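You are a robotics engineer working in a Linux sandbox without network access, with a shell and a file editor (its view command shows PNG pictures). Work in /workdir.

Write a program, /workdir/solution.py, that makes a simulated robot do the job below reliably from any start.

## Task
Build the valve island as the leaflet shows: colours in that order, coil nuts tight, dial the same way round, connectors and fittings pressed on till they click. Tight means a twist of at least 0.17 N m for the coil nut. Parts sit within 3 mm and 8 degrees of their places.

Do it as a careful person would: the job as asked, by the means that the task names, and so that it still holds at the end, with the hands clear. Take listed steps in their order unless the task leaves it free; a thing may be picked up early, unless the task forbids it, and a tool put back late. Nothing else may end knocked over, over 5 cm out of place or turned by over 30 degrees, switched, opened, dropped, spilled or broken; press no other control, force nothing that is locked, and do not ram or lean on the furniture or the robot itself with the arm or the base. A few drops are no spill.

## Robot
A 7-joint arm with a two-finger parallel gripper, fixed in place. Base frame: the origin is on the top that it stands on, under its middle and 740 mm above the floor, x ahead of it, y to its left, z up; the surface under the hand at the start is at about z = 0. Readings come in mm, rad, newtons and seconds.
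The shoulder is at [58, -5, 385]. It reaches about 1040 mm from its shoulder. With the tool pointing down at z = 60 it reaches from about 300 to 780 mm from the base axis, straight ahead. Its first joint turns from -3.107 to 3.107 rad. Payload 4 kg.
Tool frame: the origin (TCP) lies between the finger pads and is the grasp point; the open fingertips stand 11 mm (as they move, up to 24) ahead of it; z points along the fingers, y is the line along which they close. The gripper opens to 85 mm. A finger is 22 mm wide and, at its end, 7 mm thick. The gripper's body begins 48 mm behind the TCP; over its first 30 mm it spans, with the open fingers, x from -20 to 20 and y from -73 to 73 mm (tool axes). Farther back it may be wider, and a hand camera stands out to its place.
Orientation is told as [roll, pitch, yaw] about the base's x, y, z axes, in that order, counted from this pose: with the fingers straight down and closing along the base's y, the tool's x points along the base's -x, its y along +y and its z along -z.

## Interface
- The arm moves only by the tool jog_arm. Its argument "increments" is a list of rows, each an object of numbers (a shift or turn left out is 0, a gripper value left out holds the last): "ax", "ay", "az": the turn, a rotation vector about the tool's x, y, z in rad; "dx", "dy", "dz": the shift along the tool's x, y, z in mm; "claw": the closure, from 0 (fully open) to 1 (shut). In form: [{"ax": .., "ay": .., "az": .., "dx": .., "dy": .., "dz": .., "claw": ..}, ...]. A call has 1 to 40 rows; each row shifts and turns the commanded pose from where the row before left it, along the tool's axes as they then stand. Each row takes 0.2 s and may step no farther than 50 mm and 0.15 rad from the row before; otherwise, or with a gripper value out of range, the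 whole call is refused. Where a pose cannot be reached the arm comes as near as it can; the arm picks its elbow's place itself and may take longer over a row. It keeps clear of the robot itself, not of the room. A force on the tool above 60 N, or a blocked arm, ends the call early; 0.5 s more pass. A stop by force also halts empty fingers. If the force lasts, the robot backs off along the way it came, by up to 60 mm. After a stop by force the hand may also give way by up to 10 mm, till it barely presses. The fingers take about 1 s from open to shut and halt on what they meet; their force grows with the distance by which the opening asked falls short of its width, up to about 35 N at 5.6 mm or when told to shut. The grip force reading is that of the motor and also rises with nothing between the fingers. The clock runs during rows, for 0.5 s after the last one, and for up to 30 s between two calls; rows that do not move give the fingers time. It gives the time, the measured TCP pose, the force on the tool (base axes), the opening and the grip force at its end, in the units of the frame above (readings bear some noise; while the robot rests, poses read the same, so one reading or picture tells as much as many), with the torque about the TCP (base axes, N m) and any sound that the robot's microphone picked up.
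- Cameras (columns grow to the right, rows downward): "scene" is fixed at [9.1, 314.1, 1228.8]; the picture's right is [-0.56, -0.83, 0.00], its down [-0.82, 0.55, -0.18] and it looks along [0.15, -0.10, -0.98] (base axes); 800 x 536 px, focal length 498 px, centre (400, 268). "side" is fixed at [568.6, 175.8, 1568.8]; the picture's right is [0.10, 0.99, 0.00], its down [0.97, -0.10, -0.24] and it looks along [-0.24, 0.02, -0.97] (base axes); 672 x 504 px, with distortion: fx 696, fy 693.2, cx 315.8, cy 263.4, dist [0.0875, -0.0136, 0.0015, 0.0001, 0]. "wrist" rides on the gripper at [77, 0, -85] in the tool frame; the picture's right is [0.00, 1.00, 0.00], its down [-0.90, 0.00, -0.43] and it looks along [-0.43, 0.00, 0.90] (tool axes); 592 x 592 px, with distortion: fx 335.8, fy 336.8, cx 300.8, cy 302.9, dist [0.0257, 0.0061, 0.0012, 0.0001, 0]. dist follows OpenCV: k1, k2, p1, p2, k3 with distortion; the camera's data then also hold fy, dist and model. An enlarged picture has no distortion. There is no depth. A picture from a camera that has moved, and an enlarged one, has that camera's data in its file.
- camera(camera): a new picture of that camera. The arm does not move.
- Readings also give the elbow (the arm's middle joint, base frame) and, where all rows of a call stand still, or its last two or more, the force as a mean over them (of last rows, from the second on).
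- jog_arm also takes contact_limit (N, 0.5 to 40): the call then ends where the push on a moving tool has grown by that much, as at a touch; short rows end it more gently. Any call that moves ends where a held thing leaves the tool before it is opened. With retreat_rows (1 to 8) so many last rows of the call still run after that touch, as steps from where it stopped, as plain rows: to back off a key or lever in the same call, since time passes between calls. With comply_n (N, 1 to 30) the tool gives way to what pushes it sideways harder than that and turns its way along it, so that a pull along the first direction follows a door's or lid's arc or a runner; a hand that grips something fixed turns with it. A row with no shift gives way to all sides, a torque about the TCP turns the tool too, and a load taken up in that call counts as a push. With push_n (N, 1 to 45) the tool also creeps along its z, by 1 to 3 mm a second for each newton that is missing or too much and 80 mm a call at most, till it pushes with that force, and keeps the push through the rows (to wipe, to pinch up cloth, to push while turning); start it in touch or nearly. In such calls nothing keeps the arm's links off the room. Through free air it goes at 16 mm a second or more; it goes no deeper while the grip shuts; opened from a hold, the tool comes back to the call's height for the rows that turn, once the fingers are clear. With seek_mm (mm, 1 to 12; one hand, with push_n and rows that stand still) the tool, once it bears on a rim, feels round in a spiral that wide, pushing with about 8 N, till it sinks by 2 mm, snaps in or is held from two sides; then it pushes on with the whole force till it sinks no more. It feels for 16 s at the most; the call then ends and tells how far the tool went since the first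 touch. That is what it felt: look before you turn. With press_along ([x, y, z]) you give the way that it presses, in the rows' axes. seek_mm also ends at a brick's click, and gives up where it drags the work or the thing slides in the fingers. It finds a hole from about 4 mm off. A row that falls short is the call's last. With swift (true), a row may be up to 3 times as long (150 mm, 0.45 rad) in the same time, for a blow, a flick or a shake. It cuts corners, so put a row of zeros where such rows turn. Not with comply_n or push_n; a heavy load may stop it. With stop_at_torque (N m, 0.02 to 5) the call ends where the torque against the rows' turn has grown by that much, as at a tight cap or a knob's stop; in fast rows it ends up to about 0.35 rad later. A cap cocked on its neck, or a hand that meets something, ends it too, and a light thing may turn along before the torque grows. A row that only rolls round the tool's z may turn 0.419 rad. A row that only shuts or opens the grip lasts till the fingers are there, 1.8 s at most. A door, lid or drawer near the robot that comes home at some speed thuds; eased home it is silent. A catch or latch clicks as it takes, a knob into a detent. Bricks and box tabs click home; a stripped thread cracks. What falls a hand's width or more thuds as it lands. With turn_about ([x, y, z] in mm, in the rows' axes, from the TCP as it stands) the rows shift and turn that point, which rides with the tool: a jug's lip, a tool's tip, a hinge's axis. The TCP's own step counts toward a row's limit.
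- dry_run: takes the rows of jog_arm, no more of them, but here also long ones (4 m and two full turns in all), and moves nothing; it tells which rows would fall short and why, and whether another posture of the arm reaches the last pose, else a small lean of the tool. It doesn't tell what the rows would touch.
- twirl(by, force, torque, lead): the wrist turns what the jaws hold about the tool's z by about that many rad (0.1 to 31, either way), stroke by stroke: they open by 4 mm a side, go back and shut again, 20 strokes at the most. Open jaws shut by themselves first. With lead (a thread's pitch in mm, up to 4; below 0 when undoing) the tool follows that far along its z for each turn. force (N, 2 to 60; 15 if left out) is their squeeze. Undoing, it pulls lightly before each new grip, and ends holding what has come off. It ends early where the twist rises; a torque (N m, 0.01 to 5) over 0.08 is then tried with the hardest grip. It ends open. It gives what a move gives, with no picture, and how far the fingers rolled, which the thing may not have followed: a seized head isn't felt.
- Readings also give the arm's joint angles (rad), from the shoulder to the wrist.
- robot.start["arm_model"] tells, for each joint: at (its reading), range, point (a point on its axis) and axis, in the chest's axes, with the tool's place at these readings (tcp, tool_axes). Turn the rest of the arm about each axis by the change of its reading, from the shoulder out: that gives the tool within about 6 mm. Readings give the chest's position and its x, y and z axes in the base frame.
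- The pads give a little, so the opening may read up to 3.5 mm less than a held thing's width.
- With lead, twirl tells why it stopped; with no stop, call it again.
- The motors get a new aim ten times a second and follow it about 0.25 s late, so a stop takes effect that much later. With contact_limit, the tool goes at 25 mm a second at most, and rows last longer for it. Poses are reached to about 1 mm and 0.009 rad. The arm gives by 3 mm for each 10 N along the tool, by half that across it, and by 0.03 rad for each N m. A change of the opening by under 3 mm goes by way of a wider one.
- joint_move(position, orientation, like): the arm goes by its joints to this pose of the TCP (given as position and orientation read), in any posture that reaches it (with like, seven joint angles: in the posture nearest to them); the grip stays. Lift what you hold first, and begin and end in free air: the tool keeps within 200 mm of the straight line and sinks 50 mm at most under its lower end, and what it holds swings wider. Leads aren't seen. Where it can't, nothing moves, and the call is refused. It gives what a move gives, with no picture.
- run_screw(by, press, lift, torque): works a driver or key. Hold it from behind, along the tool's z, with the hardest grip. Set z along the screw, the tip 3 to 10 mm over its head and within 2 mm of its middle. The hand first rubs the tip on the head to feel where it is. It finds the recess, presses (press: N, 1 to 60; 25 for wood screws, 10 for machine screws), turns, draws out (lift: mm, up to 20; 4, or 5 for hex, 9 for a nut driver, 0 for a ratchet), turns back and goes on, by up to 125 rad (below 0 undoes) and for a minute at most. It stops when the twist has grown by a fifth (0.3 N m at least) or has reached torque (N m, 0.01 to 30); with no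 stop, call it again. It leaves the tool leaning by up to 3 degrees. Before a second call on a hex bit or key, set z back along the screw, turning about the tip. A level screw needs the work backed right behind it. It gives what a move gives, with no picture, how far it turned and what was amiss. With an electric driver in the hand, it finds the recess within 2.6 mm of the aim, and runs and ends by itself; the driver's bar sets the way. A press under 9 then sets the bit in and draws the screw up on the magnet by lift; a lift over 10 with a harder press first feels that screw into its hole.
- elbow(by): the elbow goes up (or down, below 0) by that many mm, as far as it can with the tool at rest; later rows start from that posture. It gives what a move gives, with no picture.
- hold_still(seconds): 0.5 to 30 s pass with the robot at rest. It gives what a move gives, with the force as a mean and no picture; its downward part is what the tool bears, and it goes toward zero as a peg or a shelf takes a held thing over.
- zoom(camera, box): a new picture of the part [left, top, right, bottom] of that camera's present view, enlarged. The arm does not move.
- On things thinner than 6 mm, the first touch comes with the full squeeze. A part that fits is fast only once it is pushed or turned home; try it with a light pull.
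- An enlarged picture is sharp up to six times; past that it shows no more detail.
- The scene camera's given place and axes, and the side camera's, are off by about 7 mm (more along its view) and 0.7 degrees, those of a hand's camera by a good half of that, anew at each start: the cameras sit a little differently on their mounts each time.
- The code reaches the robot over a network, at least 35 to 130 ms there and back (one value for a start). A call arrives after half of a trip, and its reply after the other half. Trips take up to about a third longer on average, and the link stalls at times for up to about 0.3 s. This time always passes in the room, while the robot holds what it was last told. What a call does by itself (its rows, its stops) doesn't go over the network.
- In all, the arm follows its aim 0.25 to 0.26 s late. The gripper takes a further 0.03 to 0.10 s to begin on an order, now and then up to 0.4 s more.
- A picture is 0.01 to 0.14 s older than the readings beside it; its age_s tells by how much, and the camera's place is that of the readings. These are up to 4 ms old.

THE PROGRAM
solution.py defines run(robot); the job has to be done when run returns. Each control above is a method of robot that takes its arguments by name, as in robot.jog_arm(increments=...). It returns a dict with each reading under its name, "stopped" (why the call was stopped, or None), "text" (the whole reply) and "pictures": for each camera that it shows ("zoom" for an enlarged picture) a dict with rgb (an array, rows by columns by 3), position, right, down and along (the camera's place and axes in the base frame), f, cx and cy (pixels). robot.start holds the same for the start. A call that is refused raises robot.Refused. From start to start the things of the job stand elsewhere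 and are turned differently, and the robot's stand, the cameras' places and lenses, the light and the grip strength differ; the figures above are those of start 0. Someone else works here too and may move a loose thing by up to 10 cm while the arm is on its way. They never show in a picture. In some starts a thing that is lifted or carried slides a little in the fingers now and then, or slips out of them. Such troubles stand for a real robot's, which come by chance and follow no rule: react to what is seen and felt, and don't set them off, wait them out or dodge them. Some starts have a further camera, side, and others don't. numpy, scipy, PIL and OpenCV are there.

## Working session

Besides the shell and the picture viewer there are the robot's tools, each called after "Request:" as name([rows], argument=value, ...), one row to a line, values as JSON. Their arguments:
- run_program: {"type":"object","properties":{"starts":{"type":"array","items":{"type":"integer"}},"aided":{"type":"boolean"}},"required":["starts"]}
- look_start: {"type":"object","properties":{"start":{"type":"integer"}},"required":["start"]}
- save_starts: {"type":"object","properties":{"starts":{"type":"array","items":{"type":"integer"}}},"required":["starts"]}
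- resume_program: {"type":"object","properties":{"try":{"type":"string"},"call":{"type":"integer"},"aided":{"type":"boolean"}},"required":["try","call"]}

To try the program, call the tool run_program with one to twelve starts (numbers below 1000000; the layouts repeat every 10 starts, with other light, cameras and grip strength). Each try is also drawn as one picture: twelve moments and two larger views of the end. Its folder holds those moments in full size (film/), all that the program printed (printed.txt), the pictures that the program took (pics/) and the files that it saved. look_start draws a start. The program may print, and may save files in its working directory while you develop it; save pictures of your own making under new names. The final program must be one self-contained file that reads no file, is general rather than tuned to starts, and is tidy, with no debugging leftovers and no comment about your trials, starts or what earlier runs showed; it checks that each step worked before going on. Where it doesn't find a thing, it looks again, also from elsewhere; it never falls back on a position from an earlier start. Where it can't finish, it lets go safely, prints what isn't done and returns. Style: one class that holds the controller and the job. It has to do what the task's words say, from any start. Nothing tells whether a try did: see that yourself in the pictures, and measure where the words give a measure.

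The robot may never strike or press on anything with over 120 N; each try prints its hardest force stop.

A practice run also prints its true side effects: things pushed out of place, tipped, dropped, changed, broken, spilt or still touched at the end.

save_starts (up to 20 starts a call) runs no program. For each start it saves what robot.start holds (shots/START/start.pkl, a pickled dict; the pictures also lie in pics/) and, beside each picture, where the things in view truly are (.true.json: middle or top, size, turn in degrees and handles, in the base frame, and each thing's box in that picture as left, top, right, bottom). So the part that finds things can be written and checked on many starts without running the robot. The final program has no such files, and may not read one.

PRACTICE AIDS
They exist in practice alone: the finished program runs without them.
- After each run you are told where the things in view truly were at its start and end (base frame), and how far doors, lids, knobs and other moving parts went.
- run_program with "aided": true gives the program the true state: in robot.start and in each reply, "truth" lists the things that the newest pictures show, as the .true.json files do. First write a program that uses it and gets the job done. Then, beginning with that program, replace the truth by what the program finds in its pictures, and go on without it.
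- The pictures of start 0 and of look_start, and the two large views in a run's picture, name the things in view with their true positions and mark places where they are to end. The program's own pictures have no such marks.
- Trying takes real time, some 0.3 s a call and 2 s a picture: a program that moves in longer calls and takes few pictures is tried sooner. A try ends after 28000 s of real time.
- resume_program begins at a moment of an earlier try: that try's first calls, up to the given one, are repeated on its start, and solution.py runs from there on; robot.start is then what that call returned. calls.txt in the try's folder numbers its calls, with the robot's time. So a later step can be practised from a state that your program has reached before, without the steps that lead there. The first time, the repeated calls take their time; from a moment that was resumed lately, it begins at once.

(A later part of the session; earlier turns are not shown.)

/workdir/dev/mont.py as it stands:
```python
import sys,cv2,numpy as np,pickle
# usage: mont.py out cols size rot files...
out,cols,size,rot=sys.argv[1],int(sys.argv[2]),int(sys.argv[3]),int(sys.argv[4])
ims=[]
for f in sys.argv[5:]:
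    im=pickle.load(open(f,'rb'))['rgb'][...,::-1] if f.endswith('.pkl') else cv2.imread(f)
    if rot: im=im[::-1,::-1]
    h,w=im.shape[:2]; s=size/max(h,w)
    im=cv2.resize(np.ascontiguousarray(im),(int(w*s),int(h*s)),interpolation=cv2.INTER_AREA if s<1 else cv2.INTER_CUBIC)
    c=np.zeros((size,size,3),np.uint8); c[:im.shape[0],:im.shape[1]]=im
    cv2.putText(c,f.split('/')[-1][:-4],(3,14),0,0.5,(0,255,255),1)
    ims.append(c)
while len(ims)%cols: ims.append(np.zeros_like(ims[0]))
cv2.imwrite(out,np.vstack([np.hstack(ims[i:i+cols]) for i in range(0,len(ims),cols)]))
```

View /workdir/m1.png

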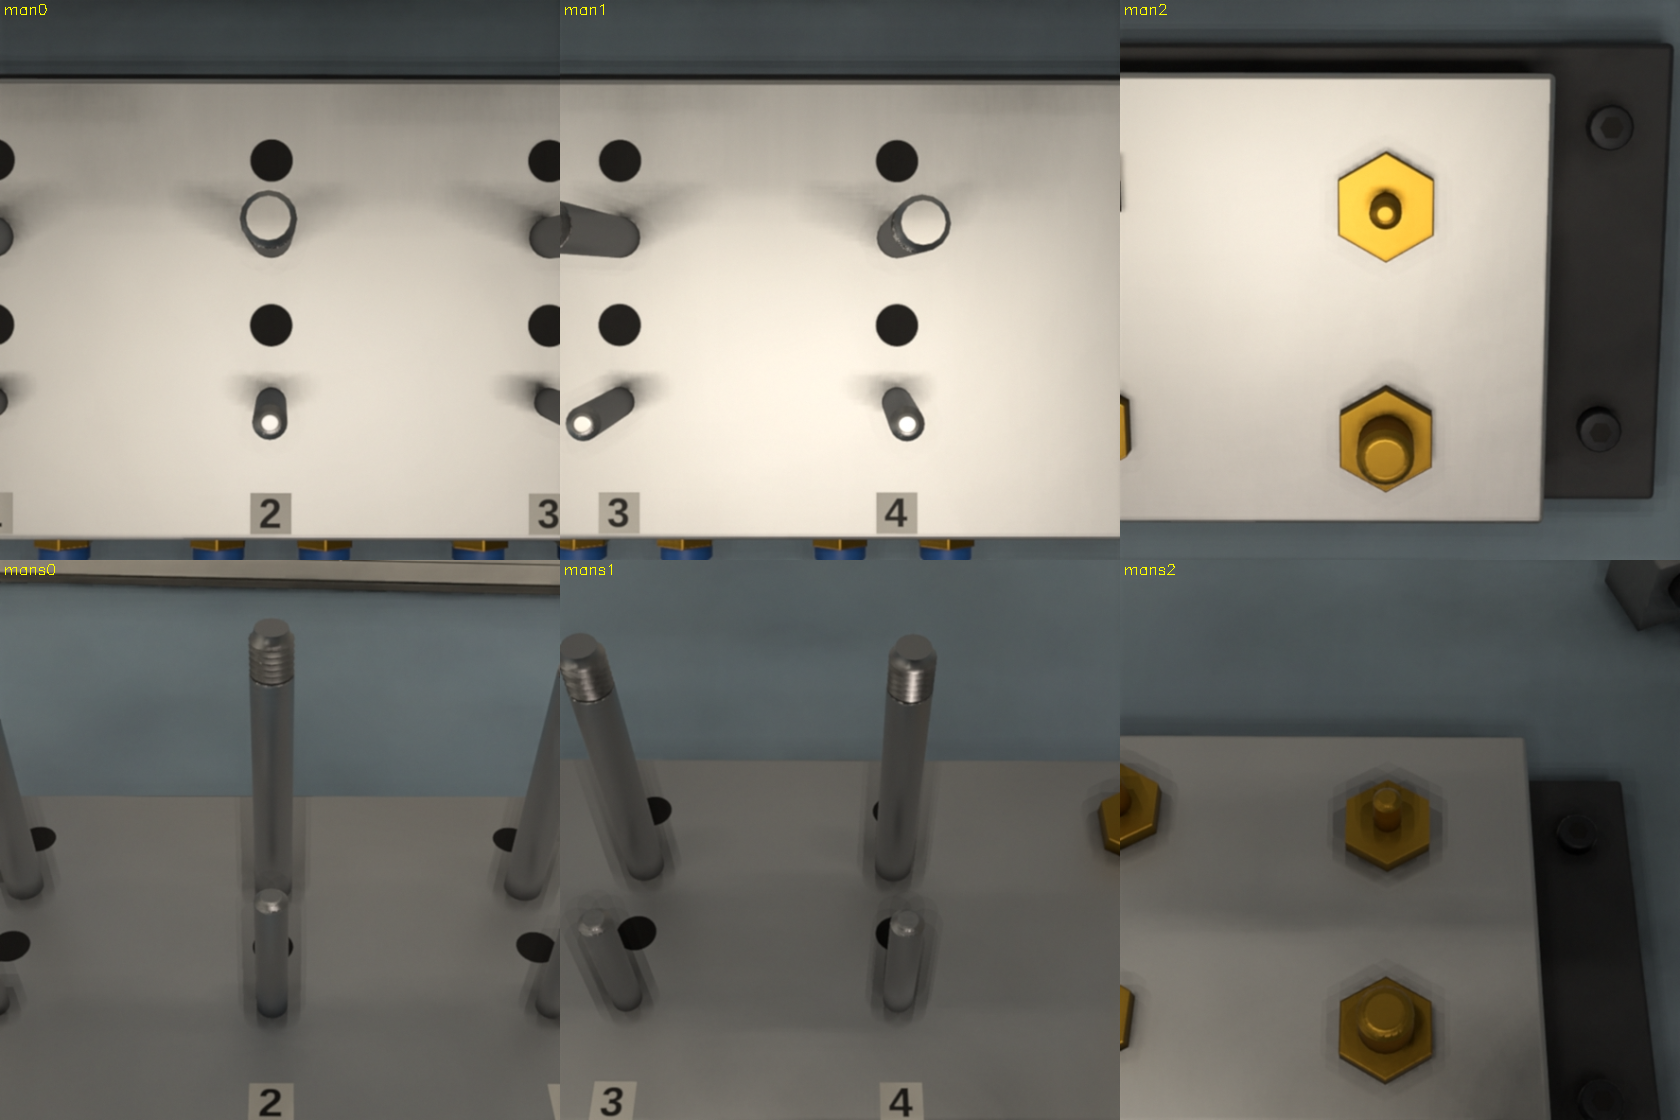

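```bash
cd /workdir; d=runs/005_start0; python3 dev/mont.py m1.png 4 400 1 $d/body_top.pkl $d/body_a.pkl $d/body_b.pkl $d/coil_top.pkl $d/coil_a.pkl $d/coil_b.pkl $d/nut_top.pkl $d/nut_a.pkl $d/conn_top.pkl $d/conn_a.pkl $d/cap_top.pkl $d/cap_a.pkl $d/sil_top.pkl $d/sil_a.pkl $d/gauge_top.pkl $d/gauge_a.pkl
```

```text
(no output)
```

View /workdir/m1.png

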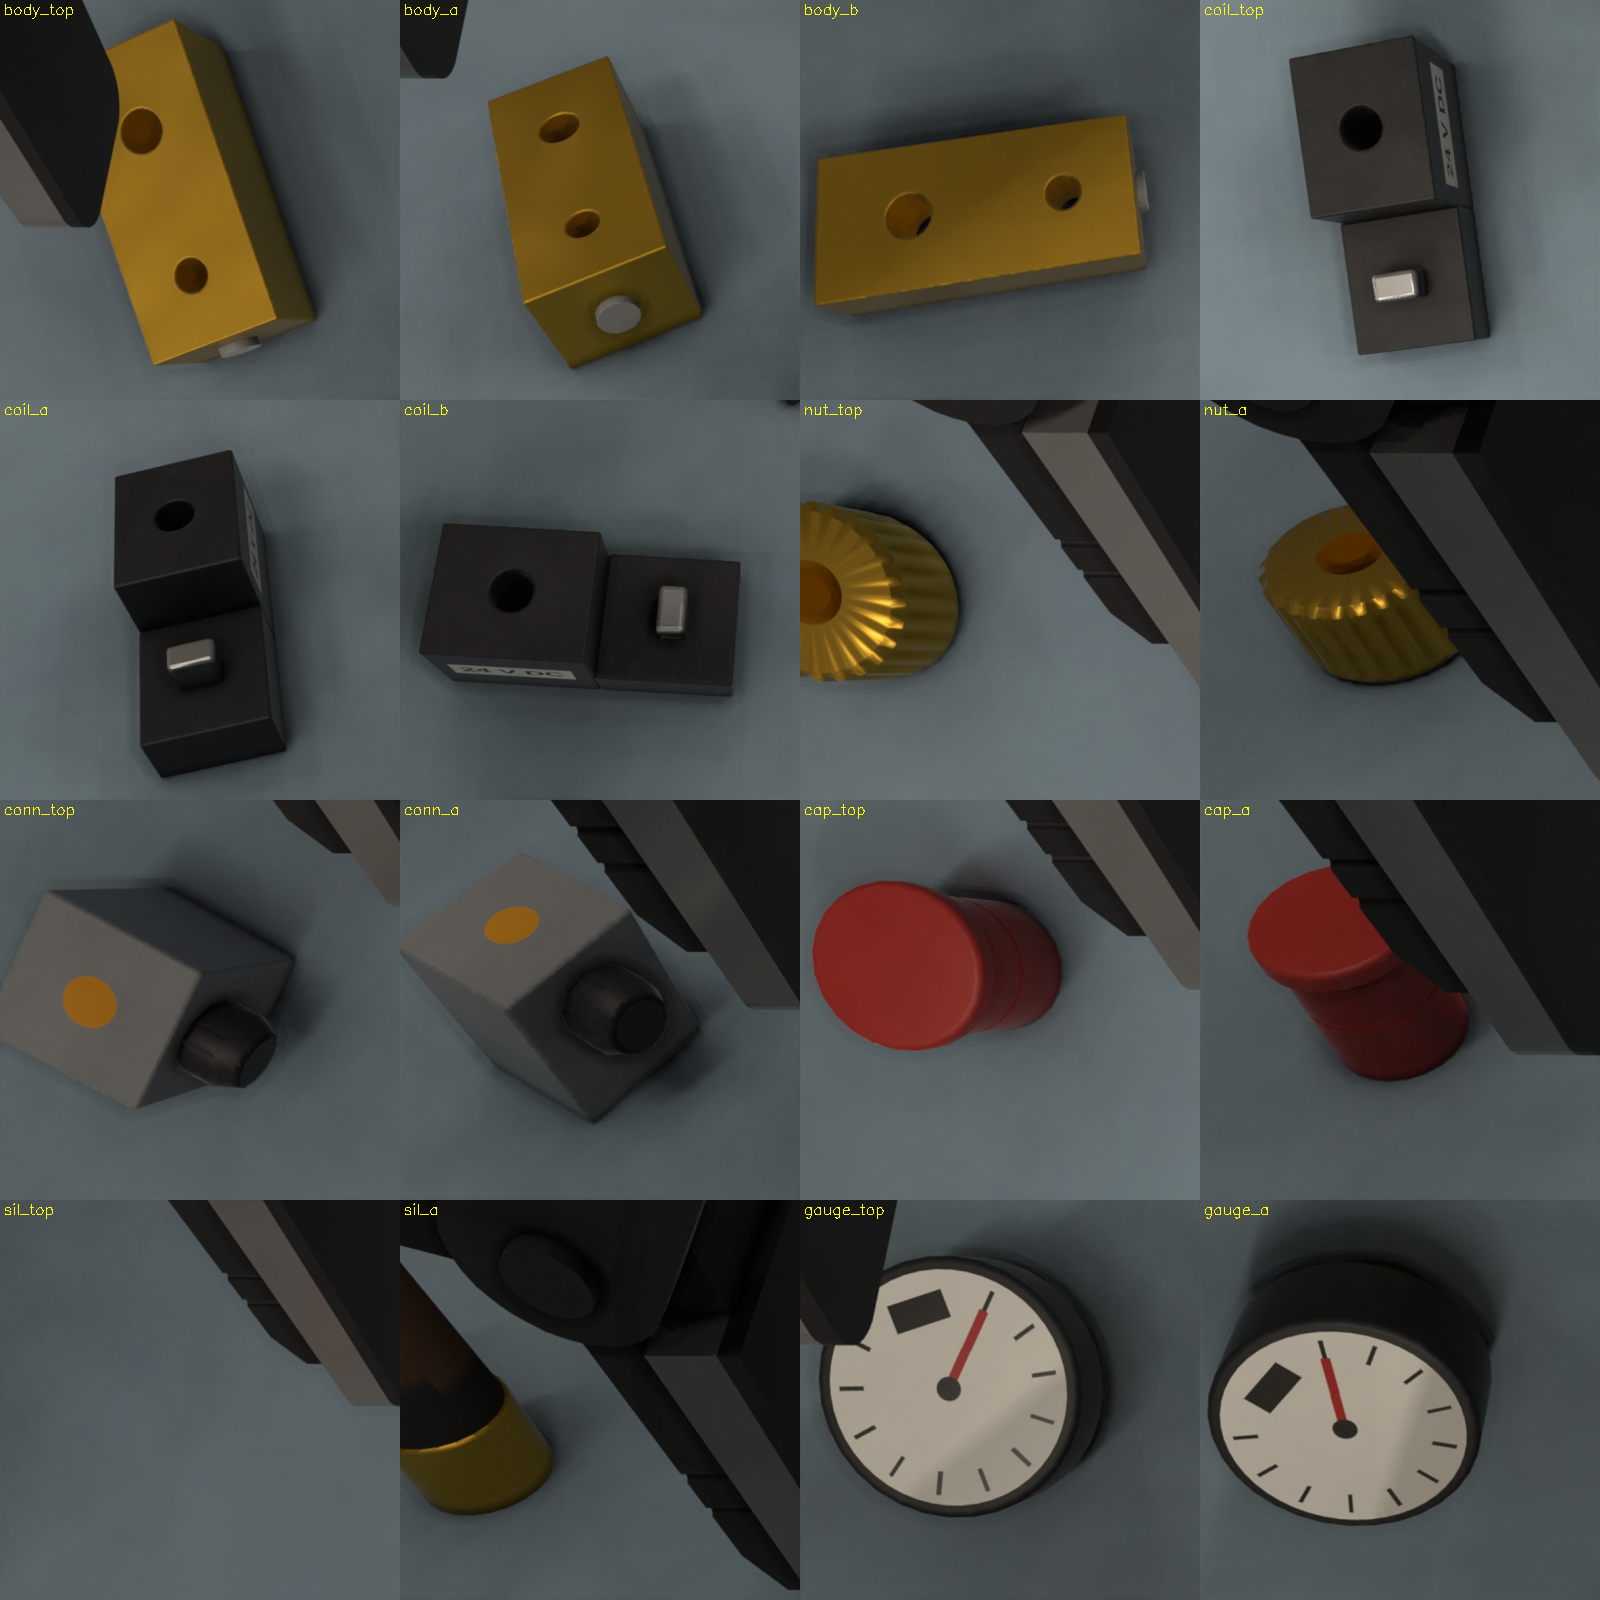

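```bash
cd /workdir; cat > dev/kin.py <<'EOF'
import numpy as np,pickle,re
from scipy.spatial.transform import Rotation as Rot
s=pickle.load(open('shots/0/start.pkl','rb')); m=s['arm_model']
def fk(q,m=m):
    R=np.eye(3);t=np.zeros(3);pts=[];axs=[]
    for a,p,q0,qi in zip(m['axis'],m['point'],m['at'],q):
        a=np.array(a);a/=np.linalg.norm(a);p=np.array(p)
        pts.append(R@p+t+[0,0,384.9]);axs.append(R@a)
        Ri=Rot.from_rotvec(a*(qi-q0)).as_matrix()
        t=t+R@(p-Ri@p);R=R@Ri
    return R@np.array(m['tcp'])+t+[0,0,384.9],R@np.array(m['tool_axes']).T,np.array(pts),np.array(axs)
if __name__=='__main__':
    np.set_printoptions(precision=3,suppress=True)
    print(fk(np.zeros(7)))
    for l in open('runs/005_start0/printed.txt'):
        v=[eval(x) for x in re.findall(r'\[[^\]]+\]',l)]
        p,R,_,_=fk(v[4]); print(p-v[0],Rot.from_matrix(R@np.diag([-1,1,-1])).as_euler('xyz')-v[1])
    for i in range(1,6):
        mm=pickle.load(open(f'shots/{i}/start.pkl','rb'))['arm_model']; o=fk(np.zeros(7),mm); print(o[0],o[2][[1,3,5]].ravel())
EOF
python3 dev/kin.py
```

```text
(array([  60.033,    1.381, 1429.463]), array([[-1., -0.,  0.],
       [ 0., -1.,  0.],
       [ 0.,  0.,  1.]]), array([[  60.   ,    0.   ,  256.6  ],
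       [  60.017,   -5.367,  384.9  ],
       [  59.973,  -11.741,  595.312],
       [  60.05 ,   -5.368,  805.657],
       [  60.057,    1.04 , 1013.988],
       [  60.009,    1.186, 1119.963],
       [  60.069,    1.371, 1287.463]]), array([[ 0.,  0.,  1.],
       [-0.,  1.,  0.],
       [-0.,  0., -1.],
       [-0.,  1., -0.],
       [-0., -0., -1.],
       [-0.,  1., -0.],
       [-0., -0., -1.]]))
[-0.66   0.002  0.494] [-0.     0.     0.002]
[-0.287 -0.452 -0.36 ] [-0.001  0.002 -0.   ]
[ 0.804 -0.487  0.067] [-0.001 -0.001 -0.001]
[-0.076  0.387  0.132] [ 0.001 -0.     0.001]
[ 0.435 -0.173  0.377] [-0.    -0.001 -0.001]
[-0.092 -0.077  0.169] [-0.    -0.     0.001]
[-0.132 -0.252  0.461] [ 0.001 -0.001  0.   ]
[-0.359  0.185  0.233] [0.001 0.001 0.001]
[ 1.086 -0.675  0.246] [-0.    -0.003  0.001]
[-0.047 -0.05   0.071] [0.001 0.    0.   ]
[-0.208  0.004  0.081] [ 0.  0. -0.]
[0.8   0.082 0.329] [-0.001 -0.    -0.002]
[-0.126  0.151 -0.025] [-0.001  0.     0.001]
[-0.037  0.322 -0.076] [0.    0.001 0.003]
[ 0.397 -0.441  0.412] [-0.001 -0.001  0.   ]
[-0.147 -0.587  0.277] [-0.001 -0.001 -0.   ]
[-0.142 -0.705  0.332] [-0.001 -0.    -0.001]
[-0.223  0.177  0.181] [0.001 0.001 0.002]
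[-0.525 -0.37   0.38 ] [-0.001  0.    -0.002]
[-0.374 -0.564  0.159] [-0.001 -0.001 -0.   ]
[-0.246 -0.114  0.099] [0.001 0.001 0.003]
[0.196 0.206 0.215] [ 0.     0.002 -0.001]
[  59.852    1.352 1429.549] [  60.019   -5.404  384.9     59.986   -5.354  805.7     59.952    1.158
 1120.049]
[  60.026    1.295 1429.652] [  60.039   -5.323  384.9     59.978   -5.425  805.715   60.021    1.169
 1120.152]
[  60.1      1.39  1429.583] [  60.049   -5.376  384.9     60.016   -5.436  805.671   60.025    1.194
 1120.083]
[  60.026    1.329 1429.558] [  59.983   -5.413  384.9     59.988   -5.379  805.728   60.044    1.234
 1120.058]
[  60.026    1.309 1429.625] [  59.991   -5.334  384.9     59.987   -5.335  805.741   59.996    1.201
 1120.025]
```

```bash
cd /workdir; cat > dev/base1.py <<'EOF'
import numpy as np, cv2, time, pickle
from scipy.spatial.transform import Rotation as Rot
np.set_printoptions(precision=3,suppress=True,linewidth=200)
R0=np.diag([-1.,1.,-1.])
AX=np.array([60.,0,0])
def rot_of(rpy): return Rot.from_euler('xyz',rpy).as_matrix()@R0
def rpy_of(R): return Rot.from_matrix(R@R0).as_euler('xyz')
def down(yaw,pitch=0,roll=0): return Rot.from_euler('xyz',[roll,pitch,yaw]).as_matrix()@R0
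def wrap(a): return (a+np.pi)%(2*np.pi)-np.pi
class B:
    def __init__(s,robot):
        s.r=robot; s.last=robot.start
    @property
    def p(s): return np.array(s.last['position'],float)
    @property
    def R(s): return rot_of(s.last['orientation'])
    def show(s,tag=''):
        l=s.last
        print(tag,'t',l['time'],l['position'],l['orientation'],'F',l['force'],'gap',l['finger_gap'],l['grasp_force'],'q',l['joint angles'],l['stopped'] or '')
    def send(s,poses,**kw):
        rows=[];p,R=s.p,s.R
        for p1,R1 in poses:
            d=R.T@(p1-p); a=Rot.from_matrix(R.T@R1).as_rotvec()
            rows.append(dict(zip(['dx','dy','dz','ax','ay','az'],map(float,[*d,*a])))); p,R=p1,R1
        for i in range(0,len(rows),40):
            s.last=s.r.jog_arm(increments=rows[i:i+40],**kw)
            if s.last['stopped']: break
        return s.last
    def line(s,p,R=None,step=45,**kw):
        R=s.R if R is None else R; p=np.array(p,float)
        rv=Rot.from_matrix(s.R.T@R).as_rotvec()
        n=max(1,int(np.ceil(np.linalg.norm(p-s.p)/step)),int(np.ceil(np.linalg.norm(rv)/0.14)))
        return s.send([(s.p+(p-s.p)*k/n,s.R@Rot.from_rotvec(rv*k/n).as_matrix()) for k in range(1,n+1)],**kw)
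    def cyl(s,p,R,near=None):
        v=np.array(p)-AX; az=np.arctan2(v[1],v[0]); e=rpy_of(R); psi=wrap(e[2]-az-np.pi)
        if near is not None and abs(psi)>2.0: psi=near+wrap(psi-near)
        return np.array([np.hypot(v[0],v[1]),az,v[2],e[0],e[1],psi])
    def go(s,p,R):
        a=s.cyl(s.p,s.R,s.last['joint angles'][6]*-1*-1); b=s.cyl(p,R)
        def at(t):
            c=a+(b-a)*t
            return AX+[c[0]*np.cos(c[1]),c[0]*np.sin(c[1]),c[2]],down(c[5]+c[1]+np.pi,c[4],c[3])
        ps=[at(t) for t in np.linspace(0,1,41)]
        L=max(np.linalg.norm(x[0]-y[0]) for x,y in zip(ps,ps[1:]))*40
        A=max(Rot.from_matrix(x[1].T@y[1]).magnitude() for x,y in zip(ps,ps[1:]))*40
        n=max(1,int(np.ceil(L/47)),int(np.ceil(A/0.142)))
        return s.send([at(k/n) for k in range(1,n+1)])
    def claw(s,c):
        s.last=s.r.jog_arm(increments=[dict(claw=c)]); return s.last
    def wait(s,t=0.5):
        s.last=s.r.hold_still(seconds=t)
    def pic(s,name,cam='wrist',box=None):
        if box is None: o=s.r.camera(camera=cam); p=o['pictures'][cam]
        else: o=s.r.zoom(camera=cam,box=list(box)); p=o['pictures']['zoom']
        p=dict(p); p['tcp']=s.last['position']; p['ori']=s.last['orientation']; p['gap']=s.last['finger_gap']
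        pickle.dump(p,open(name+'.pkl','wb'))
        return p
    def zoom_at(s,name,P,half_mm):
        p=s.p; R=s.R
        c=p+R@np.array([77,0,-85.]); 
        r=R@np.array([0,1,0.]); d=R@np.array([-0.902,0,-0.4316]); a=R@np.array([-0.4316,0,0.902])
        v=np.array(P)-c
        u=300.8+335.8*(v@r)/(v@a); w=302.9+335.8*(v@d)/(v@a); h=half_mm*335.8/(v@a)
        u=np.clip(u,h,592-h); w=np.clip(w,h,592-h)
        return s.pic(name,box=[int(u-h),int(w-h),int(u+h),int(w+h)])
    def look(s,P,dist,yaw,pitch,up=0.15):
        R=down(yaw,pitch); a=R@(np.array([-0.4316,0,0.902])-up*np.array([-0.902,0,-0.4316])); a/=np.linalg.norm(a)
        c=np.array(P)-a*dist
        s.go(c-R@np.array([77,0,-85.]),R)
        s.wait()
EOF
cat dev/base1.py > solution.py; cat >> solution.py <<'EOF'
def run(robot):
    b=B(robot); pi=np.pi
    b.show(); print(b.cyl(b.p,b.R))
    b.line([400,100,330]); b.show()
    for yaw in (0.8,1.6,2.4,pi):
        b.line([400,100,330],down(yaw)); b.show(); print(b.cyl(b.p,b.R))
        if b.last['joint angles'][6]>2.9: break
    print(b.last['text'])
    for i in range(3): b.wait(); b.show('w')
    for d in (0.1,0.1,0.1,0.3,0.3,-0.3,-0.3,-0.3,1,-1):
        b.last=robot.jog_arm(increments=[dict(dx=d,dy=d)]); b.show(str(d))
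    for P in ([330,0,150],[270,0,150],[270,0,60],[200,100,20],[150,100,200],[130,100,130],[76,306,20],[14,363,20],[43,-171,20],[424,684,20],[630,0,150]):
        d=b.R.T@(np.array(P)-b.p)
        o=robot.dry_run(increments=[dict(dx=float(d[0]),dy=float(d[1]),dz=0.),dict(dz=float(d[2]))]); print(P,o['text'])
EOF
```

```text
(no output)
```

Request:
run_program(starts=[0])

```text
start 0: the program ran to its end; ended at 18 s after 27 calls; force stops 0; side effects: none; picture: runs/006_start0/film.png
truly, at the start (base frame, mm): valve body middle [174.0, 583.0, 12.0], turned 109.0 degrees; solenoid coil middle [76.0, 306.0, 15.0], turned -141.0 degrees; valve body middle [519.0, 460.0, 12.0], turned -158.0 degrees; solenoid coil middle [365.0, 431.0, 15.0], turned -114.0 degrees; valve body middle [306.0, 654.0, 12.0], turned 171.0 degrees; solenoid coil middle [218.0, 440.0, 15.0], turned -40.0 degrees; valve body middle [373.0, 524.0, 12.0], turned -28.0 degrees; solenoid coil middle [424.0, 684.0, 15.0], turned 15.0 degrees; coil nut middle [379.0, -239.0, 7.0], turned 104.0 degrees; coil connector middle [178.0, 146.0, 13.0], turned -12.0 degrees; coil nut middle [489.0, -114.0, 7.0], turned -155.0 degrees; coil connector middle [68.0, -192.0, 13.0], turned 30.0 degrees; coil nut middle [222.0, -257.0, 7.0], turned 163.0 degrees; coil connector middle [407.0, -49.0, 13.0], turned -68.0 degrees; coil nut middle [322.0, -290.0, 7.0], turned 68.0 degrees; coil connector middle [157.0, -175.0, 13.0], turned 78.0 degrees
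truly, at the end (base frame, mm): valve body middle [174.0, 583.0, 12.0], turned 109.0 degrees; solenoid coil middle [76.0, 306.0, 15.0], turned -141.0 degrees; valve body middle [519.0, 460.0, 12.0], turned -158.0 degrees; solenoid coil middle [365.0, 431.0, 15.0], turned -114.0 degrees; valve body middle [306.0, 654.0, 12.0], turned 171.0 degrees; solenoid coil middle [218.0, 440.0, 15.0], turned -40.0 degrees; valve body middle [373.0, 524.0, 12.0], turned -28.0 degrees; solenoid coil middle [424.0, 684.0, 15.0], turned 15.0 degrees; coil nut middle [379.0, -239.0, 7.0], turned 104.0 degrees; coil connector middle [178.0, 146.0, 13.0], turned -12.0 degrees; coil nut middle [489.0, -114.0, 7.0], turned -155.0 degrees; coil connector middle [68.0, -192.0, 13.0], turned 30.0 degrees; coil nut middle [222.0, -257.0, 7.0], turned 163.0 degrees; coil connector middle [407.0, -49.0, 13.0], turned -68.0 degrees; coil nut middle [322.0, -290.0, 7.0], turned 68.0 degrees; coil connector middle [157.0, -175.0, 13.0], turned 78.0 degrees
p 85.1 0.2 q [-0.398, 1.328, -2.18, 1.885, 1.108, 2.049, 3.06] 
1 t 16.4 [397.0, 100.7, 329.3] [-0.003, 0.005, 1.592] F [0.4, -0.6, -0.4] gap 85.1 0.0 q [-0.401, 1.328, -2.182, 1.888, 1.107, 2.047, 3.058] 
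-1 t 17.3 [398.1, 101.9, 328.8] [-0.003, 0.005, 1.592] F [0.3, 0.5, 0.0] gap 85.1 0.1 q [-0.398, 1.328, -2.178, 1.885, 1.11, 2.047, 3.06] 
[330, 0, 150] would fall short: row 1 (row 1: joint 6, 7 at its end (1 is at the shoulder); short by 11.0 mm and 0.0 rad; another posture of the arm reaches the last pose)
[270, 0, 150] would fall short: row 2 (row 2: joint 4, 7 at its end (1 is at the shoulder); short by 22.0 mm and 0.0 rad; no clear posture reaches the last pose from here; it does with the tool turned by [-0.262, 0.0, 0.0] rad about the base axes)
[270, 0, 60] would fall short: row 2 (row 2: joint 4, 7 at its end (1 is at the shoulder); short by 112.0 mm and 0.0 rad; no clear posture reaches the last pose from here; it does with the tool turned by [-0.192, 0.175, 0.0] rad about the base axes)
[200, 100, 20] would fall short: row 2 (row 2: joint 4, 7 at its end (1 is at the shoulder); short by 210.0 mm and 0.0 rad; no clear posture reaches the last pose from here; it does with the tool turned by [-0.262, 0.0, 0.0] rad about the base axes)
[150, 100, 200] would fall short: row 2 (row 2: the arm would meet the robot's body; short by 80.0 mm and 0.0 rad; no clear posture reaches the last pose from here; it does with the tool turned by [-0.192, 0.175, 0.0] rad about the base axes)
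[130, 100, 130] would fall short: row 2 (row 2: the arm would meet the robot's body; short by 169.0 mm and 0.0 rad; no clear posture reaches the last pose from here; it does with the tool turned by [-0.524, -0.017, 0.0] rad about the base axes)
[76, 306, 20] every row is in reach
[14, 363, 20] every row is in reach
[43, -171, 20] would fall short: row 1, 2 (row 1: the arm would meet the robot's body; short by 219.0 mm and 0.0 rad; no clear posture reaches the last pose from here; it does with the tool turned by [0.175, 0.192, 0.0] rad about the base axes)
[424, 684, 20] would fall short: row 1, 2 (row 1: joint 6, 7 at its end (1 is at the shoulder); short by 262.0 mm and 0.0 rad; no clear posture reaches the last pose from here; it does with the tool turned by [0.524, 0.017, 0.0] rad about the base axes)
[630, 0, 150] would fall short: row 1, 2 (row 1: joint 6, 7 at its end (1 is at the shoulder); short by 254.0 mm and 0.0 rad; another posture of the arm reaches the last pose)
```

```bash
cd /workdir; cut -c1-330 runs/006_start0/printed.txt | head -48
```

```text
 t 0.0 [512.2, 67.6, 299.9] [0.0, 0.0, 0.0] F [-0.5, -0.1, 0.1] gap 85.1 0.0 q [-0.466, 0.674, -1.026, 1.609, 0.607, 1.211, 2.456] 
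[457.225   0.148 299.9     0.      0.      2.993]
 t 1.2 [400.9, 100.1, 329.7] [-0.002, -0.005, 0.0] F [0.2, 0.3, -0.7] gap 85.1 0.1 q [-0.581, 0.429, -1.183, 1.874, 0.445, 1.133, 2.375] 
 t 2.9 [399.2, 99.3, 331.0] [0.007, -0.002, 0.801] F [0.0, 0.4, -0.9] gap 85.1 0.1 q [-0.675, 0.67, -1.522, 1.871, 0.691, 1.306, 2.896] 
[353.436   0.285 331.      0.007  -0.002  -2.625]
 t 4.8 [398.0, 101.6, 328.3] [-0.003, 0.003, 1.593] F [0.1, 0.4, 0.3] gap 85.1 0.1 q [-0.398, 1.332, -2.182, 1.887, 1.112, 2.049, 3.06] 
[352.94    0.292 328.3    -0.003   0.003  -1.841]
time: 4.8
position: [398.0, 101.6, 328.3]
orientation: [-0.003, 0.003, 1.593]
force: [0.1, 0.4, 0.3]
ft_torque: [0.01, -0.01, 0.0]
finger_gap: 85.1
grasp_force: 0.1
joint angles: [-0.398, 1.332, -2.182, 1.887, 1.112, 2.049, 3.06]
elbow: [430.6, -172.8, 490.0]
joints allow a turn about the tool's z of: [6.283, 0.0]
chest position: [0.1, 0.1, 384.9]
chest axes: [[1.0, 0.0, 0.0], [0.0, 1.0, 0.0], [0.0, 0.0, 1.0]]
w t 5.9 [397.9, 101.7, 328.6] [-0.003, 0.005, 1.592] F [-0.3, -0.6, 0.5] gap 85.1 0.1 q [-0.398, 1.33, -2.18, 1.887, 1.11, 2.047, 3.058] 
w t 7.2 [397.9, 101.6, 328.5] [-0.003, 0.005, 1.592] F [0.2, -0.3, 1.4] gap 85.1 0.1 q [-0.398, 1.33, -2.18, 1.887, 1.11, 2.047, 3.058] 
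w t 8.2 [397.9, 101.7, 328.5] [-0.003, 0.005, 1.592] F [0.2, -1.5, -0.2] gap 85.1 0.0 q [-0.398, 1.33, -2.18, 1.887, 1.11, 2.047, 3.058] 
0.1 t 9.1 [397.9, 101.6, 328.5] [-0.003, 0.005, 1.592] F [0.3, 0.2, 0.6] gap 85.1 0.1 q [-0.398, 1.33, -2.18, 1.887, 1.11, 2.047, 3.058] 
0.1 t 10.0 [397.9, 101.7, 328.5] [-0.003, 0.005, 1.592] F [0.1, 0.5, -0.6] gap 85.1 0.0 q [-0.398, 1.33, -2.18, 1.887, 1.11, 2.047, 3.058] 
0.1 t 10.9 [397.4, 100.9, 329.6] [-0.003, 0.005, 1.592] F [-0.6, -0.2, -0.2] gap 85.1 0.0 q [-0.4, 1.328, -2.182, 1.887, 1.107, 2.049, 3.058] 
0.3 t 11.9 [397.4, 100.9, 329.6] [-0.003, 0.005, 1.592] F [0.5, -0.1, 0.2] gap 85.1 0.1 q [-0.4, 1.328, -2.182, 1.887, 1.107, 2.049, 3.058] 
0.3 t 12.8 [397.4, 100.9, 329.6] [-0.003, 0.005, 1.592] F [-0.1, 0.7, -0.3] gap 85.1 0.1 q [-0.4, 1.328, -2.182, 1.887, 1.107, 2.049, 3.058] 
-0.3 t 13.7 [397.5, 100.7, 328.5] [-0.003, 0.005, 1.592] F [-0.8, 0.3, -0.2] gap 85.1 0.1 q [-0.4, 1.33, -2.18, 1.888, 1.108, 2.047, 3.058] 
-0.3 t 14.6 [397.5, 100.9, 329.4] [-0.003, 0.005, 1.592] F [-0.3, -0.6, -0.8] gap 85.1 0.0 q [-0.4, 1.328, -2.182, 1.887, 1.107, 2.049, 3.058] 
-0.3 t 15.5 [398.0, 101.8, 329.6] [-0.003, 0.007, 1.592] F [-0.8, 0.1, 0.0] gap 85.1 0.2 q [-0.398, 1.328, -2.18, 1.885, 1.108, 2.049, 3.06] 
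1 t 16.4 [397.0, 100.7, 329.3] [-0.003, 0.005, 1.592] F [0.4, -0.6, -0.4] gap 85.1 0.0 q [-0.401, 1.328, -2.182, 1.888, 1.107, 2.047, 3.058] 
-1 t 17.3 [398.1, 101.9, 328.8] [-0.003, 0.005, 1.592] F [0.3, 0.5, 0.0] gap 85.1 0.1 q [-0.398, 1.328, -2.178, 1.885, 1.11, 2.047, 3.06] 
[330, 0, 150] would fall short: row 1 (row 1: joint 6, 7 at its end (1 is at the shoulder); short by 11.0 mm and 0.0 rad; another posture of the arm reaches the last pose)
[270, 0, 150] would fall short: row 2 (row 2: joint 4, 7 at its end (1 is at the shoulder); short by 22.0 mm and 0.0 rad; no clear posture reaches the last pose from here; it does with the tool turned by [-0.262, 0.0, 0.0] rad about the base axes)
[270, 0, 60] would fall short: row 2 (row 2: joint 4, 7 at its end (1 is at the shoulder); short by 112.0 mm and 0.0 rad; no clear posture reaches the last pose from here; it does with the tool turned by [-0.192, 0.175, 0.0] rad about the base axes)
[200, 100, 20] would fall short: row 2 (row 2: joint 4, 7 at its end (1 is at the shoulder); short by 210.0 mm and 0.0 rad; no clear posture reaches the last pose from here; it does with the tool turned by [-0.262, 0.0, 0.0] rad about the base axes)
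[150, 100, 200] would fall short: row 2 (row 2: the arm would meet the robot's body; short by 80.0 mm and 0.0 rad; no clear posture reaches the last pose from here; it does with the tool turned by [-0.192, 0.175, 0.0] rad about the base axes)
[130, 100, 130] would fall short: row 2 (row 2: the arm would meet the robot's body; short by 169.0 mm and 0.0 rad; no clear posture reaches the last pose from here; it does with the tool turned by [-0.524, -0.017, 0.0] rad about the base axes)
[76, 306, 20] every row is in reach
[14, 363, 20] every row is in reach
[43, -171, 20] would fall short: row 1, 2 (row 1: the arm would meet the robot's body; short by 219.0 mm and 0.0 rad; no clear posture reaches the last pose from here; it does with the tool turned by [0.175, 0.192, 0.0] rad about the base axes)
[424, 684, 20] would fall short: row 1, 2 (row 1: joint 6, 7 at its end (1 is at the shoulder); short by 262.0 mm and 0.0 rad; no clear posture reaches the last pose from here; it does with the tool turned by [0.524, 0.017, 0.0] rad about the base axes)
[630, 0, 150] would fall short: row 1, 2 (row 1: joint 6, 7 at its end (1 is at the shoulder); short by 254.0 mm and 0.0 rad; another posture of the arm reaches the last pose)
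```

```bash
cd /workdir; cat >> dev/base1.py <<'EOF'
import builtins
_log=open('log.txt','w')
def print(*a):
    builtins.print(*a,file=_log); _log.flush()
EOF
cat dev/base1.py > solution.py; cat >> solution.py <<'EOF'
def run(robot):
    b=B(robot); pi=np.pi
    b.go([400,100,330],down(pi)); b.show()
    P=[300,200,40]
    b.go([330,200,170],down(pi)); b.wait(); b.show()
    for i,d in enumerate((0,0,0.2,0.2,0.2,0.2,0.2,-0.2,-0.2,-0.2,-0.2,-0.2,1,-1)):
        b.last=robot.jog_arm(increments=[dict(dx=d,dy=d)]); b.show(str(d)); b.zoom_at(f'step{i:02d}',P,50)
    k=0
    for yaw,dist,pitch in [(pi,230,0),(pi+1.2,230,0),(pi+2.4,230,0),(pi,230,0),(pi-1.2,230,0),(pi-2.2,230,0),(pi,320,0),(pi,260,0.3),(pi,260,-0.3)]:
        b.look([310,230,40],dist,yaw,pitch); b.show(f'cal{k}'); b.pic(f'calw{k}'); b.zoom_at(f'cal{k}',[300,230,40],100); k+=1
    b.go([400,100,250],down(pi))
    b.go([400,-350,250],down(pi-0.7))
    b.go([400,-420,60],down(pi-0.7))
    for c in (0,0.25,0.5,0.6,0.7,0.8,1.0):
        b.claw(c); b.line([400,-420,32],down(pi-0.7)); b.wait(); b.show(f'claw {c}'); b.pic(f'claw{int(c*100):03d}')
        b.line([400,-420,0],step=1,contact_limit=3); b.show('  touch'); b.wait(); b.show('  rest')
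        b.line([400,-420,40]); 
    print(b.last['text'])
EOF
```

```text
(no output)
```

Request:
run_program(starts=[0])

```text
start 0: the program ran to its end; ended at 114 s after 119 calls; force stops 0; side effects: none; picture: runs/007_start0/film.png
truly, at the start (base frame, mm): valve body middle [174.0, 583.0, 12.0], turned 109.0 degrees; solenoid coil middle [76.0, 306.0, 15.0], turned -141.0 degrees; valve body middle [519.0, 460.0, 12.0], turned -158.0 degrees; solenoid coil middle [365.0, 431.0, 15.0], turned -114.0 degrees; valve body middle [306.0, 654.0, 12.0], turned 171.0 degrees; solenoid coil middle [218.0, 440.0, 15.0], turned -40.0 degrees; valve body middle [373.0, 524.0, 12.0], turned -28.0 degrees; solenoid coil middle [424.0, 684.0, 15.0], turned 15.0 degrees; coil nut middle [379.0, -239.0, 7.0], turned 104.0 degrees; coil connector middle [178.0, 146.0, 13.0], turned -12.0 degrees; coil nut middle [489.0, -114.0, 7.0], turned -155.0 degrees; coil connector middle [68.0, -192.0, 13.0], turned 30.0 degrees; coil nut middle [222.0, -257.0, 7.0], turned 163.0 degrees; coil connector middle [407.0, -49.0, 13.0], turned -68.0 degrees; coil nut middle [322.0, -290.0, 7.0], turned 68.0 degrees; coil connector middle [157.0, -175.0, 13.0], turned 78.0 degrees
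truly, at the end (base frame, mm): valve body middle [174.0, 583.0, 12.0], turned 109.0 degrees; solenoid coil middle [76.0, 306.0, 15.0], turned -141.0 degrees; valve body middle [519.0, 460.0, 12.0], turned -158.0 degrees; solenoid coil middle [365.0, 431.0, 15.0], turned -114.0 degrees; valve body middle [306.0, 654.0, 12.0], turned 171.0 degrees; solenoid coil middle [218.0, 440.0, 15.0], turned -40.0 degrees; valve body middle [373.0, 524.0, 12.0], turned -28.0 degrees; solenoid coil middle [424.0, 684.0, 15.0], turned 15.0 degrees; coil nut middle [379.0, -239.0, 7.0], turned 104.0 degrees; coil connector middle [178.0, 146.0, 13.0], turned -12.0 degrees; coil nut middle [489.0, -114.0, 7.0], turned -155.0 degrees; coil connector middle [68.0, -192.0, 13.0], turned 30.0 degrees; coil nut middle [222.0, -257.0, 7.0], turned 163.0 degrees; coil connector middle [407.0, -49.0, 13.0], turned -68.0 degrees; coil nut middle [322.0, -290.0, 7.0], turned 68.0 degrees; coil connector middle [157.0, -175.0, 13.0], turned 78.0 degrees
```

```bash
cd /workdir; cut -c1-250 runs/007_start0/log.txt | sed -n '1,2p;17,60p'; python3 - <<'EOF'
import pickle,numpy as np,cv2
np.set_printoptions(precision=3,suppress=True,linewidth=200)
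for i in range(14):
    p=pickle.load(open(f'runs/007_start0/step{i:02d}.pkl','rb'))
    g=p['rgb'].mean(2); m=(g<0.5*np.median(g)).astype(np.uint8)
    n,l,st,c=cv2.connectedComponentsWithStats(m)
    pts=[]
    for j in range(1,n):
        if 1000<st[j,4]<2200 and st[j,4]>0.74*st[j,2]*st[j,3]:
            d=p['along']+p['right']*(c[j,0]-p['cx'])/p['f']+p['down']*(c[j,1]-p['cy'])/p['f']
            pts.append((p['position']+d*(40-p['position'][2])/d[2])[:2])
    print(i,p['tcp'],p['position'],p['along']*10,np.array(pts).ravel()[:4])
EOF
```

```text
 t 5.2 [400.0, 100.8, 330.5] [0.0, 0.004, 3.133] F [-0.1, 0.1, -0.7] gap 85.1 0.1 q [-0.003, 0.216, -0.349, 1.89, 0.086, 1.047, -0.387] 
 t 7.9 [327.2, 197.7, 169.7] [0.002, -0.005, -3.131] F [-0.4, -0.4, 0.0] gap 85.1 0.0 q [0.422, 0.494, -0.278, 2.19, 0.276, 0.494, -0.902] 
cal0 t 21.2 [300.6, 230.6, 174.2] [-0.005, 0.0, -3.14] F [0.3, 0.2, 0.4] gap 85.1 0.1 q [0.531, 0.482, -0.297, 2.192, 0.279, 0.497, -1.04] 
cal1 t 24.7 [306.3, 220.7, 176.3] [0.0, 0.002, -1.946] F [0.5, 0.2, -0.8] gap 85.1 0.1 q [0.269, 0.541, -0.618, 2.189, 0.579, 0.574, -0.12] 
cal2 t 28.3 [317.1, 223.2, 173.7] [-0.002, -0.002, -0.742] F [-0.5, -0.6, -0.2] gap 85.1 0.1 q [0.063, 0.689, -0.934, 2.15, 0.864, 0.74, 0.819] 
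cal3 t 33.6 [300.8, 230.0, 175.1] [0.002, -0.004, 3.138] F [-0.9, 0.4, 0.2] gap 85.1 0.1 q [0.534, 0.483, -0.295, 2.185, 0.276, 0.511, -1.042] 
cal4 t 37.1 [306.1, 240.1, 175.5] [-0.002, 0.0, 1.946] F [-0.4, 0.5, 0.1] gap 85.1 0.1 q [0.817, 0.469, 0.063, 2.168, -0.058, 0.504, -1.908] 
cal5 t 40.5 [315.7, 237.0, 174.9] [-0.003, -0.004, 0.937] F [0.0, 1.2, -0.3] gap 85.1 0.1 q [1.0, 0.487, 0.339, 2.162, -0.305, 0.532, -2.639] 
cal6 t 45.4 [327.3, 229.3, 262.4] [0.004, -0.002, 3.141] F [-0.6, 0.5, -0.5] gap 85.1 0.0 q [0.553, 0.309, -0.192, 2.019, 0.08, 0.822, -0.792] 
cal7 t 48.1 [260.8, 231.5, 197.2] [0.001, 0.3, -3.14] F [-0.1, -0.8, -0.5] gap 85.1 0.1 q [1.415, 0.335, 0.363, 2.429, 0.531, 0.295, -1.58] 
cal8 t 51.3 [358.0, 228.6, 194.1] [-0.007, -0.3, -3.135] F [-0.2, 0.7, -0.2] gap 85.1 0.0 q [0.386, 0.635, -0.206, 1.799, -0.052, 0.969, -0.527] 
claw 0 t 60.0 [400.8, -418.7, 31.3] [0.0, -0.002, 2.442] F [0.1, 0.0, -0.1] gap 85.1 0.2 q [-0.836, 1.035, 0.094, 1.504, -0.141, 0.611, 0.302] 
  touch t 65.6 [400.9, -416.3, 10.8] [0.0, -0.002, 2.442] F [-0.9, 0.3, 0.5] gap 85.1 0.3 q [-0.834, 1.073, 0.089, 1.504, -0.145, 0.572, 0.3] stopped in row 25: the force on the tool changed by as much as was asked; the commanded pose now lies on the
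  rest t 66.6 [400.9, -416.4, 10.9] [0.0, -0.002, 2.442] F [0.0, 0.4, -0.5] gap 85.1 0.1 q [-0.834, 1.073, 0.089, 1.503, -0.145, 0.572, 0.3] 
claw 0.25 t 70.3 [399.9, -419.2, 33.1] [0.0, 0.0, 2.442] F [0.1, -0.1, 0.4] gap 64.5 0.1 q [-0.838, 1.03, 0.093, 1.508, -0.141, 0.609, 0.302] 
  touch t 74.3 [400.3, -419.1, 17.9] [0.0, 0.0, 2.442] F [1.1, 0.2, 1.2] gap 64.5 0.1 q [-0.84, 1.061, 0.091, 1.501, -0.143, 0.586, 0.304] stopped in row 17: the force on the tool changed by as much as was asked; the commanded pose now lies on the ro
  rest t 75.3 [400.3, -419.1, 18.0] [0.0, 0.0, 2.442] F [-0.2, 0.0, 0.5] gap 64.5 0.2 q [-0.84, 1.061, 0.089, 1.501, -0.143, 0.586, 0.304] 
claw 0.5 t 79.0 [400.7, -418.6, 32.1] [0.0, 0.002, 2.442] F [-0.3, -0.1, 0.8] gap 42.6 0.1 q [-0.838, 1.031, 0.093, 1.51, -0.14, 0.606, 0.3] 
  touch t 82.2 [399.1, -419.3, 22.2] [0.0, 0.002, 2.442] F [0.6, 0.2, 0.6] gap 42.6 0.0 q [-0.841, 1.051, 0.091, 1.508, -0.141, 0.588, 0.304] stopped in row 13: the force on the tool changed by as much as was asked; the commanded pose now lies on the
  rest t 83.2 [399.1, -419.3, 22.2] [0.0, 0.002, 2.442] F [0.1, 0.2, 0.0] gap 42.6 0.0 q [-0.841, 1.051, 0.089, 1.508, -0.141, 0.588, 0.304] 
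claw 0.6 t 86.8 [399.2, -420.1, 32.8] [0.0, 0.002, 2.442] F [-0.2, 0.4, 0.0] gap 34.6 0.1 q [-0.841, 1.031, 0.093, 1.508, -0.14, 0.607, 0.304] 
  touch t 89.8 [399.7, -421.0, 23.2] [0.0, 0.0, 2.442] F [-0.6, 0.3, 1.4] gap 34.6 0.0 q [-0.841, 1.051, 0.091, 1.501, -0.14, 0.595, 0.304] stopped in row 12: the force on the tool changed by as much as was asked; the commanded pose now lies on the r
  rest t 90.9 [399.8, -421.2, 23.3] [0.0, 0.002, 2.442] F [-0.8, -0.4, 0.0] gap 34.6 0.1 q [-0.841, 1.051, 0.091, 1.501, -0.141, 0.595, 0.304] 
claw 0.7 t 94.4 [400.4, -419.8, 31.7] [0.002, -0.007, 2.444] F [-0.1, 0.4, 0.1] gap 25.3 0.0 q [-0.836, 1.037, 0.096, 1.496, -0.138, 0.621, 0.297] 
  touch t 97.2 [399.5, -419.5, 23.9] [0.0, -0.007, 2.444] F [-0.3, 0.0, -0.5] gap 25.3 0.1 q [-0.838, 1.051, 0.093, 1.496, -0.138, 0.607, 0.3] stopped in row 11: the force on the tool changed by as much as was asked; the commanded pose now lies on th
  rest t 98.2 [399.6, -419.6, 23.9] [0.0, -0.007, 2.444] F [-1.5, -0.4, -0.4] gap 25.3 0.0 q [-0.838, 1.051, 0.093, 1.496, -0.138, 0.607, 0.3] 
claw 0.8 t 101.8 [400.0, -419.8, 31.9] [0.0, 0.002, 2.443] F [0.5, -0.5, -0.1] gap 17.3 0.0 q [-0.84, 1.031, 0.091, 1.51, -0.138, 0.606, 0.302] 
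  touch t 104.4 [398.6, -420.3, 24.2] [0.0, 0.002, 2.443] F [-0.4, -0.3, 0.4] gap 17.3 0.0 q [-0.843, 1.047, 0.089, 1.506, -0.14, 0.593, 0.305] stopped in row 10: the force on the tool changed by as much as was asked; the commanded pose now lies on t
  rest t 105.5 [398.7, -420.5, 24.2] [0.0, 0.002, 2.443] F [-0.5, 0.0, 0.3] gap 17.3 0.0 q [-0.843, 1.047, 0.089, 1.506, -0.14, 0.592, 0.305] 
claw 1.0 t 109.0 [400.1, -420.5, 32.5] [0.0, 0.002, 2.443] F [0.6, 0.0, 0.3] gap 0.3 26.5 q [-0.84, 1.031, 0.091, 1.506, -0.138, 0.607, 0.302] 
  touch t 111.9 [399.6, -419.6, 23.7] [0.0, 0.002, 2.443] F [-0.2, 0.0, -0.4] gap 0.3 26.5 q [-0.841, 1.047, 0.089, 1.508, -0.14, 0.59, 0.302] stopped in row 11: the force on the tool changed by as much as was asked; the commanded pose now lies on th
  rest t 112.9 [401.3, -419.5, 23.8] [0.0, 0.002, 2.443] F [-0.7, -0.4, 0.5] gap 0.3 26.2 q [-0.838, 1.049, 0.089, 1.504, -0.14, 0.592, 0.3] 
time: 113.7
position: [398.0, -419.9, 40.6]
orientation: [0.002, 0.0, 2.436]
force: [-0.3, 0.6, -0.7]
ft_torque: [0.01, -0.07, 0.0]
finger_gap: 0.3
grasp_force: 26.1
joint angles: [-0.84, 1.014, 0.094, 1.513, -0.138, 0.618, 0.297]
elbow: [296.2, -269.1, 605.5]
joints allow a turn about the tool's z of: [4.014, -3.665]
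chest position: [0.1, 0.1, 384.9]
chest axes: [[1.0, 0.0, 0.0], [0.0, 1.0, 0.0], [0.0, 0.0, 1.0]]
0 [327.2, 197.7, 169.7] [405.8 199.5 254. ] [-4.335 -0.056 -9.011] [322.583 202.897]
1 [327.2, 197.7, 169.7] [405.8 199.5 254. ] [-4.334 -0.056 -9.011] [322.61  202.913]
2 [327.2, 197.7, 169.7] [405.8 199.5 254. ] [-4.334 -0.056 -9.011] [322.601 202.901]
3 [328.5, 198.0, 169.8] [406.9 199.7 254. ] [-4.338 -0.056 -9.01 ] [322.332 202.806]
4 [328.7, 197.4, 169.9] [407.1 199.2 254.1] [-4.333 -0.055 -9.012] [322.429 202.95 ]
5 [328.5, 197.4, 169.7] [407.  199.2 254. ] [-4.337 -0.058 -9.011] [322.397 202.949]
6 [328.6, 197.4, 169.7] [407.  199.2 254. ] [-4.335 -0.057 -9.011] [322.412 202.95 ]
7 [329.2, 198.3, 169.9] [407.7 200.1 254.2] [-4.337 -0.056 -9.011] [322.373 202.954]
8 [329.1, 198.2, 169.9] [407.7 200.  254.2] [-4.337 -0.055 -9.011] [322.436 202.948]
9 [329.1, 198.2, 169.9] [407.7 200.  254.2] [-4.336 -0.055 -9.011] [322.441 202.931]
10 [329.1, 198.2, 169.9] [407.7 200.  254.2] [-4.337 -0.055 -9.011] [322.416 202.94 ]
11 [328.2, 198.7, 169.9] [406.6 200.4 254. ] [-4.335 -0.058 -9.011] [322.316 202.741]
12 [330.2, 197.5, 169.7] [408.7 199.1 254.1] [-4.334 -0.054 -9.012] [322.374 202.768]
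13 [328.6, 198.5, 169.7] [407.  200.2 253.9] [-4.335 -0.058 -9.012] [322.478 202.785]
```

```bash
cd /workdir; d=runs/007_start0; python3 dev/mont.py m1.png 4 400 0 $d/calw0.pkl $d/cal0.pkl $d/cal1.pkl $d/cal2.pkl $d/cal4.pkl $d/cal5.pkl $d/cal6.pkl $d/cal8.pkl $d/claw000.pkl $d/claw050.pkl $d/claw070.pkl $d/claw100.pkl
```

```text
(no output)
```

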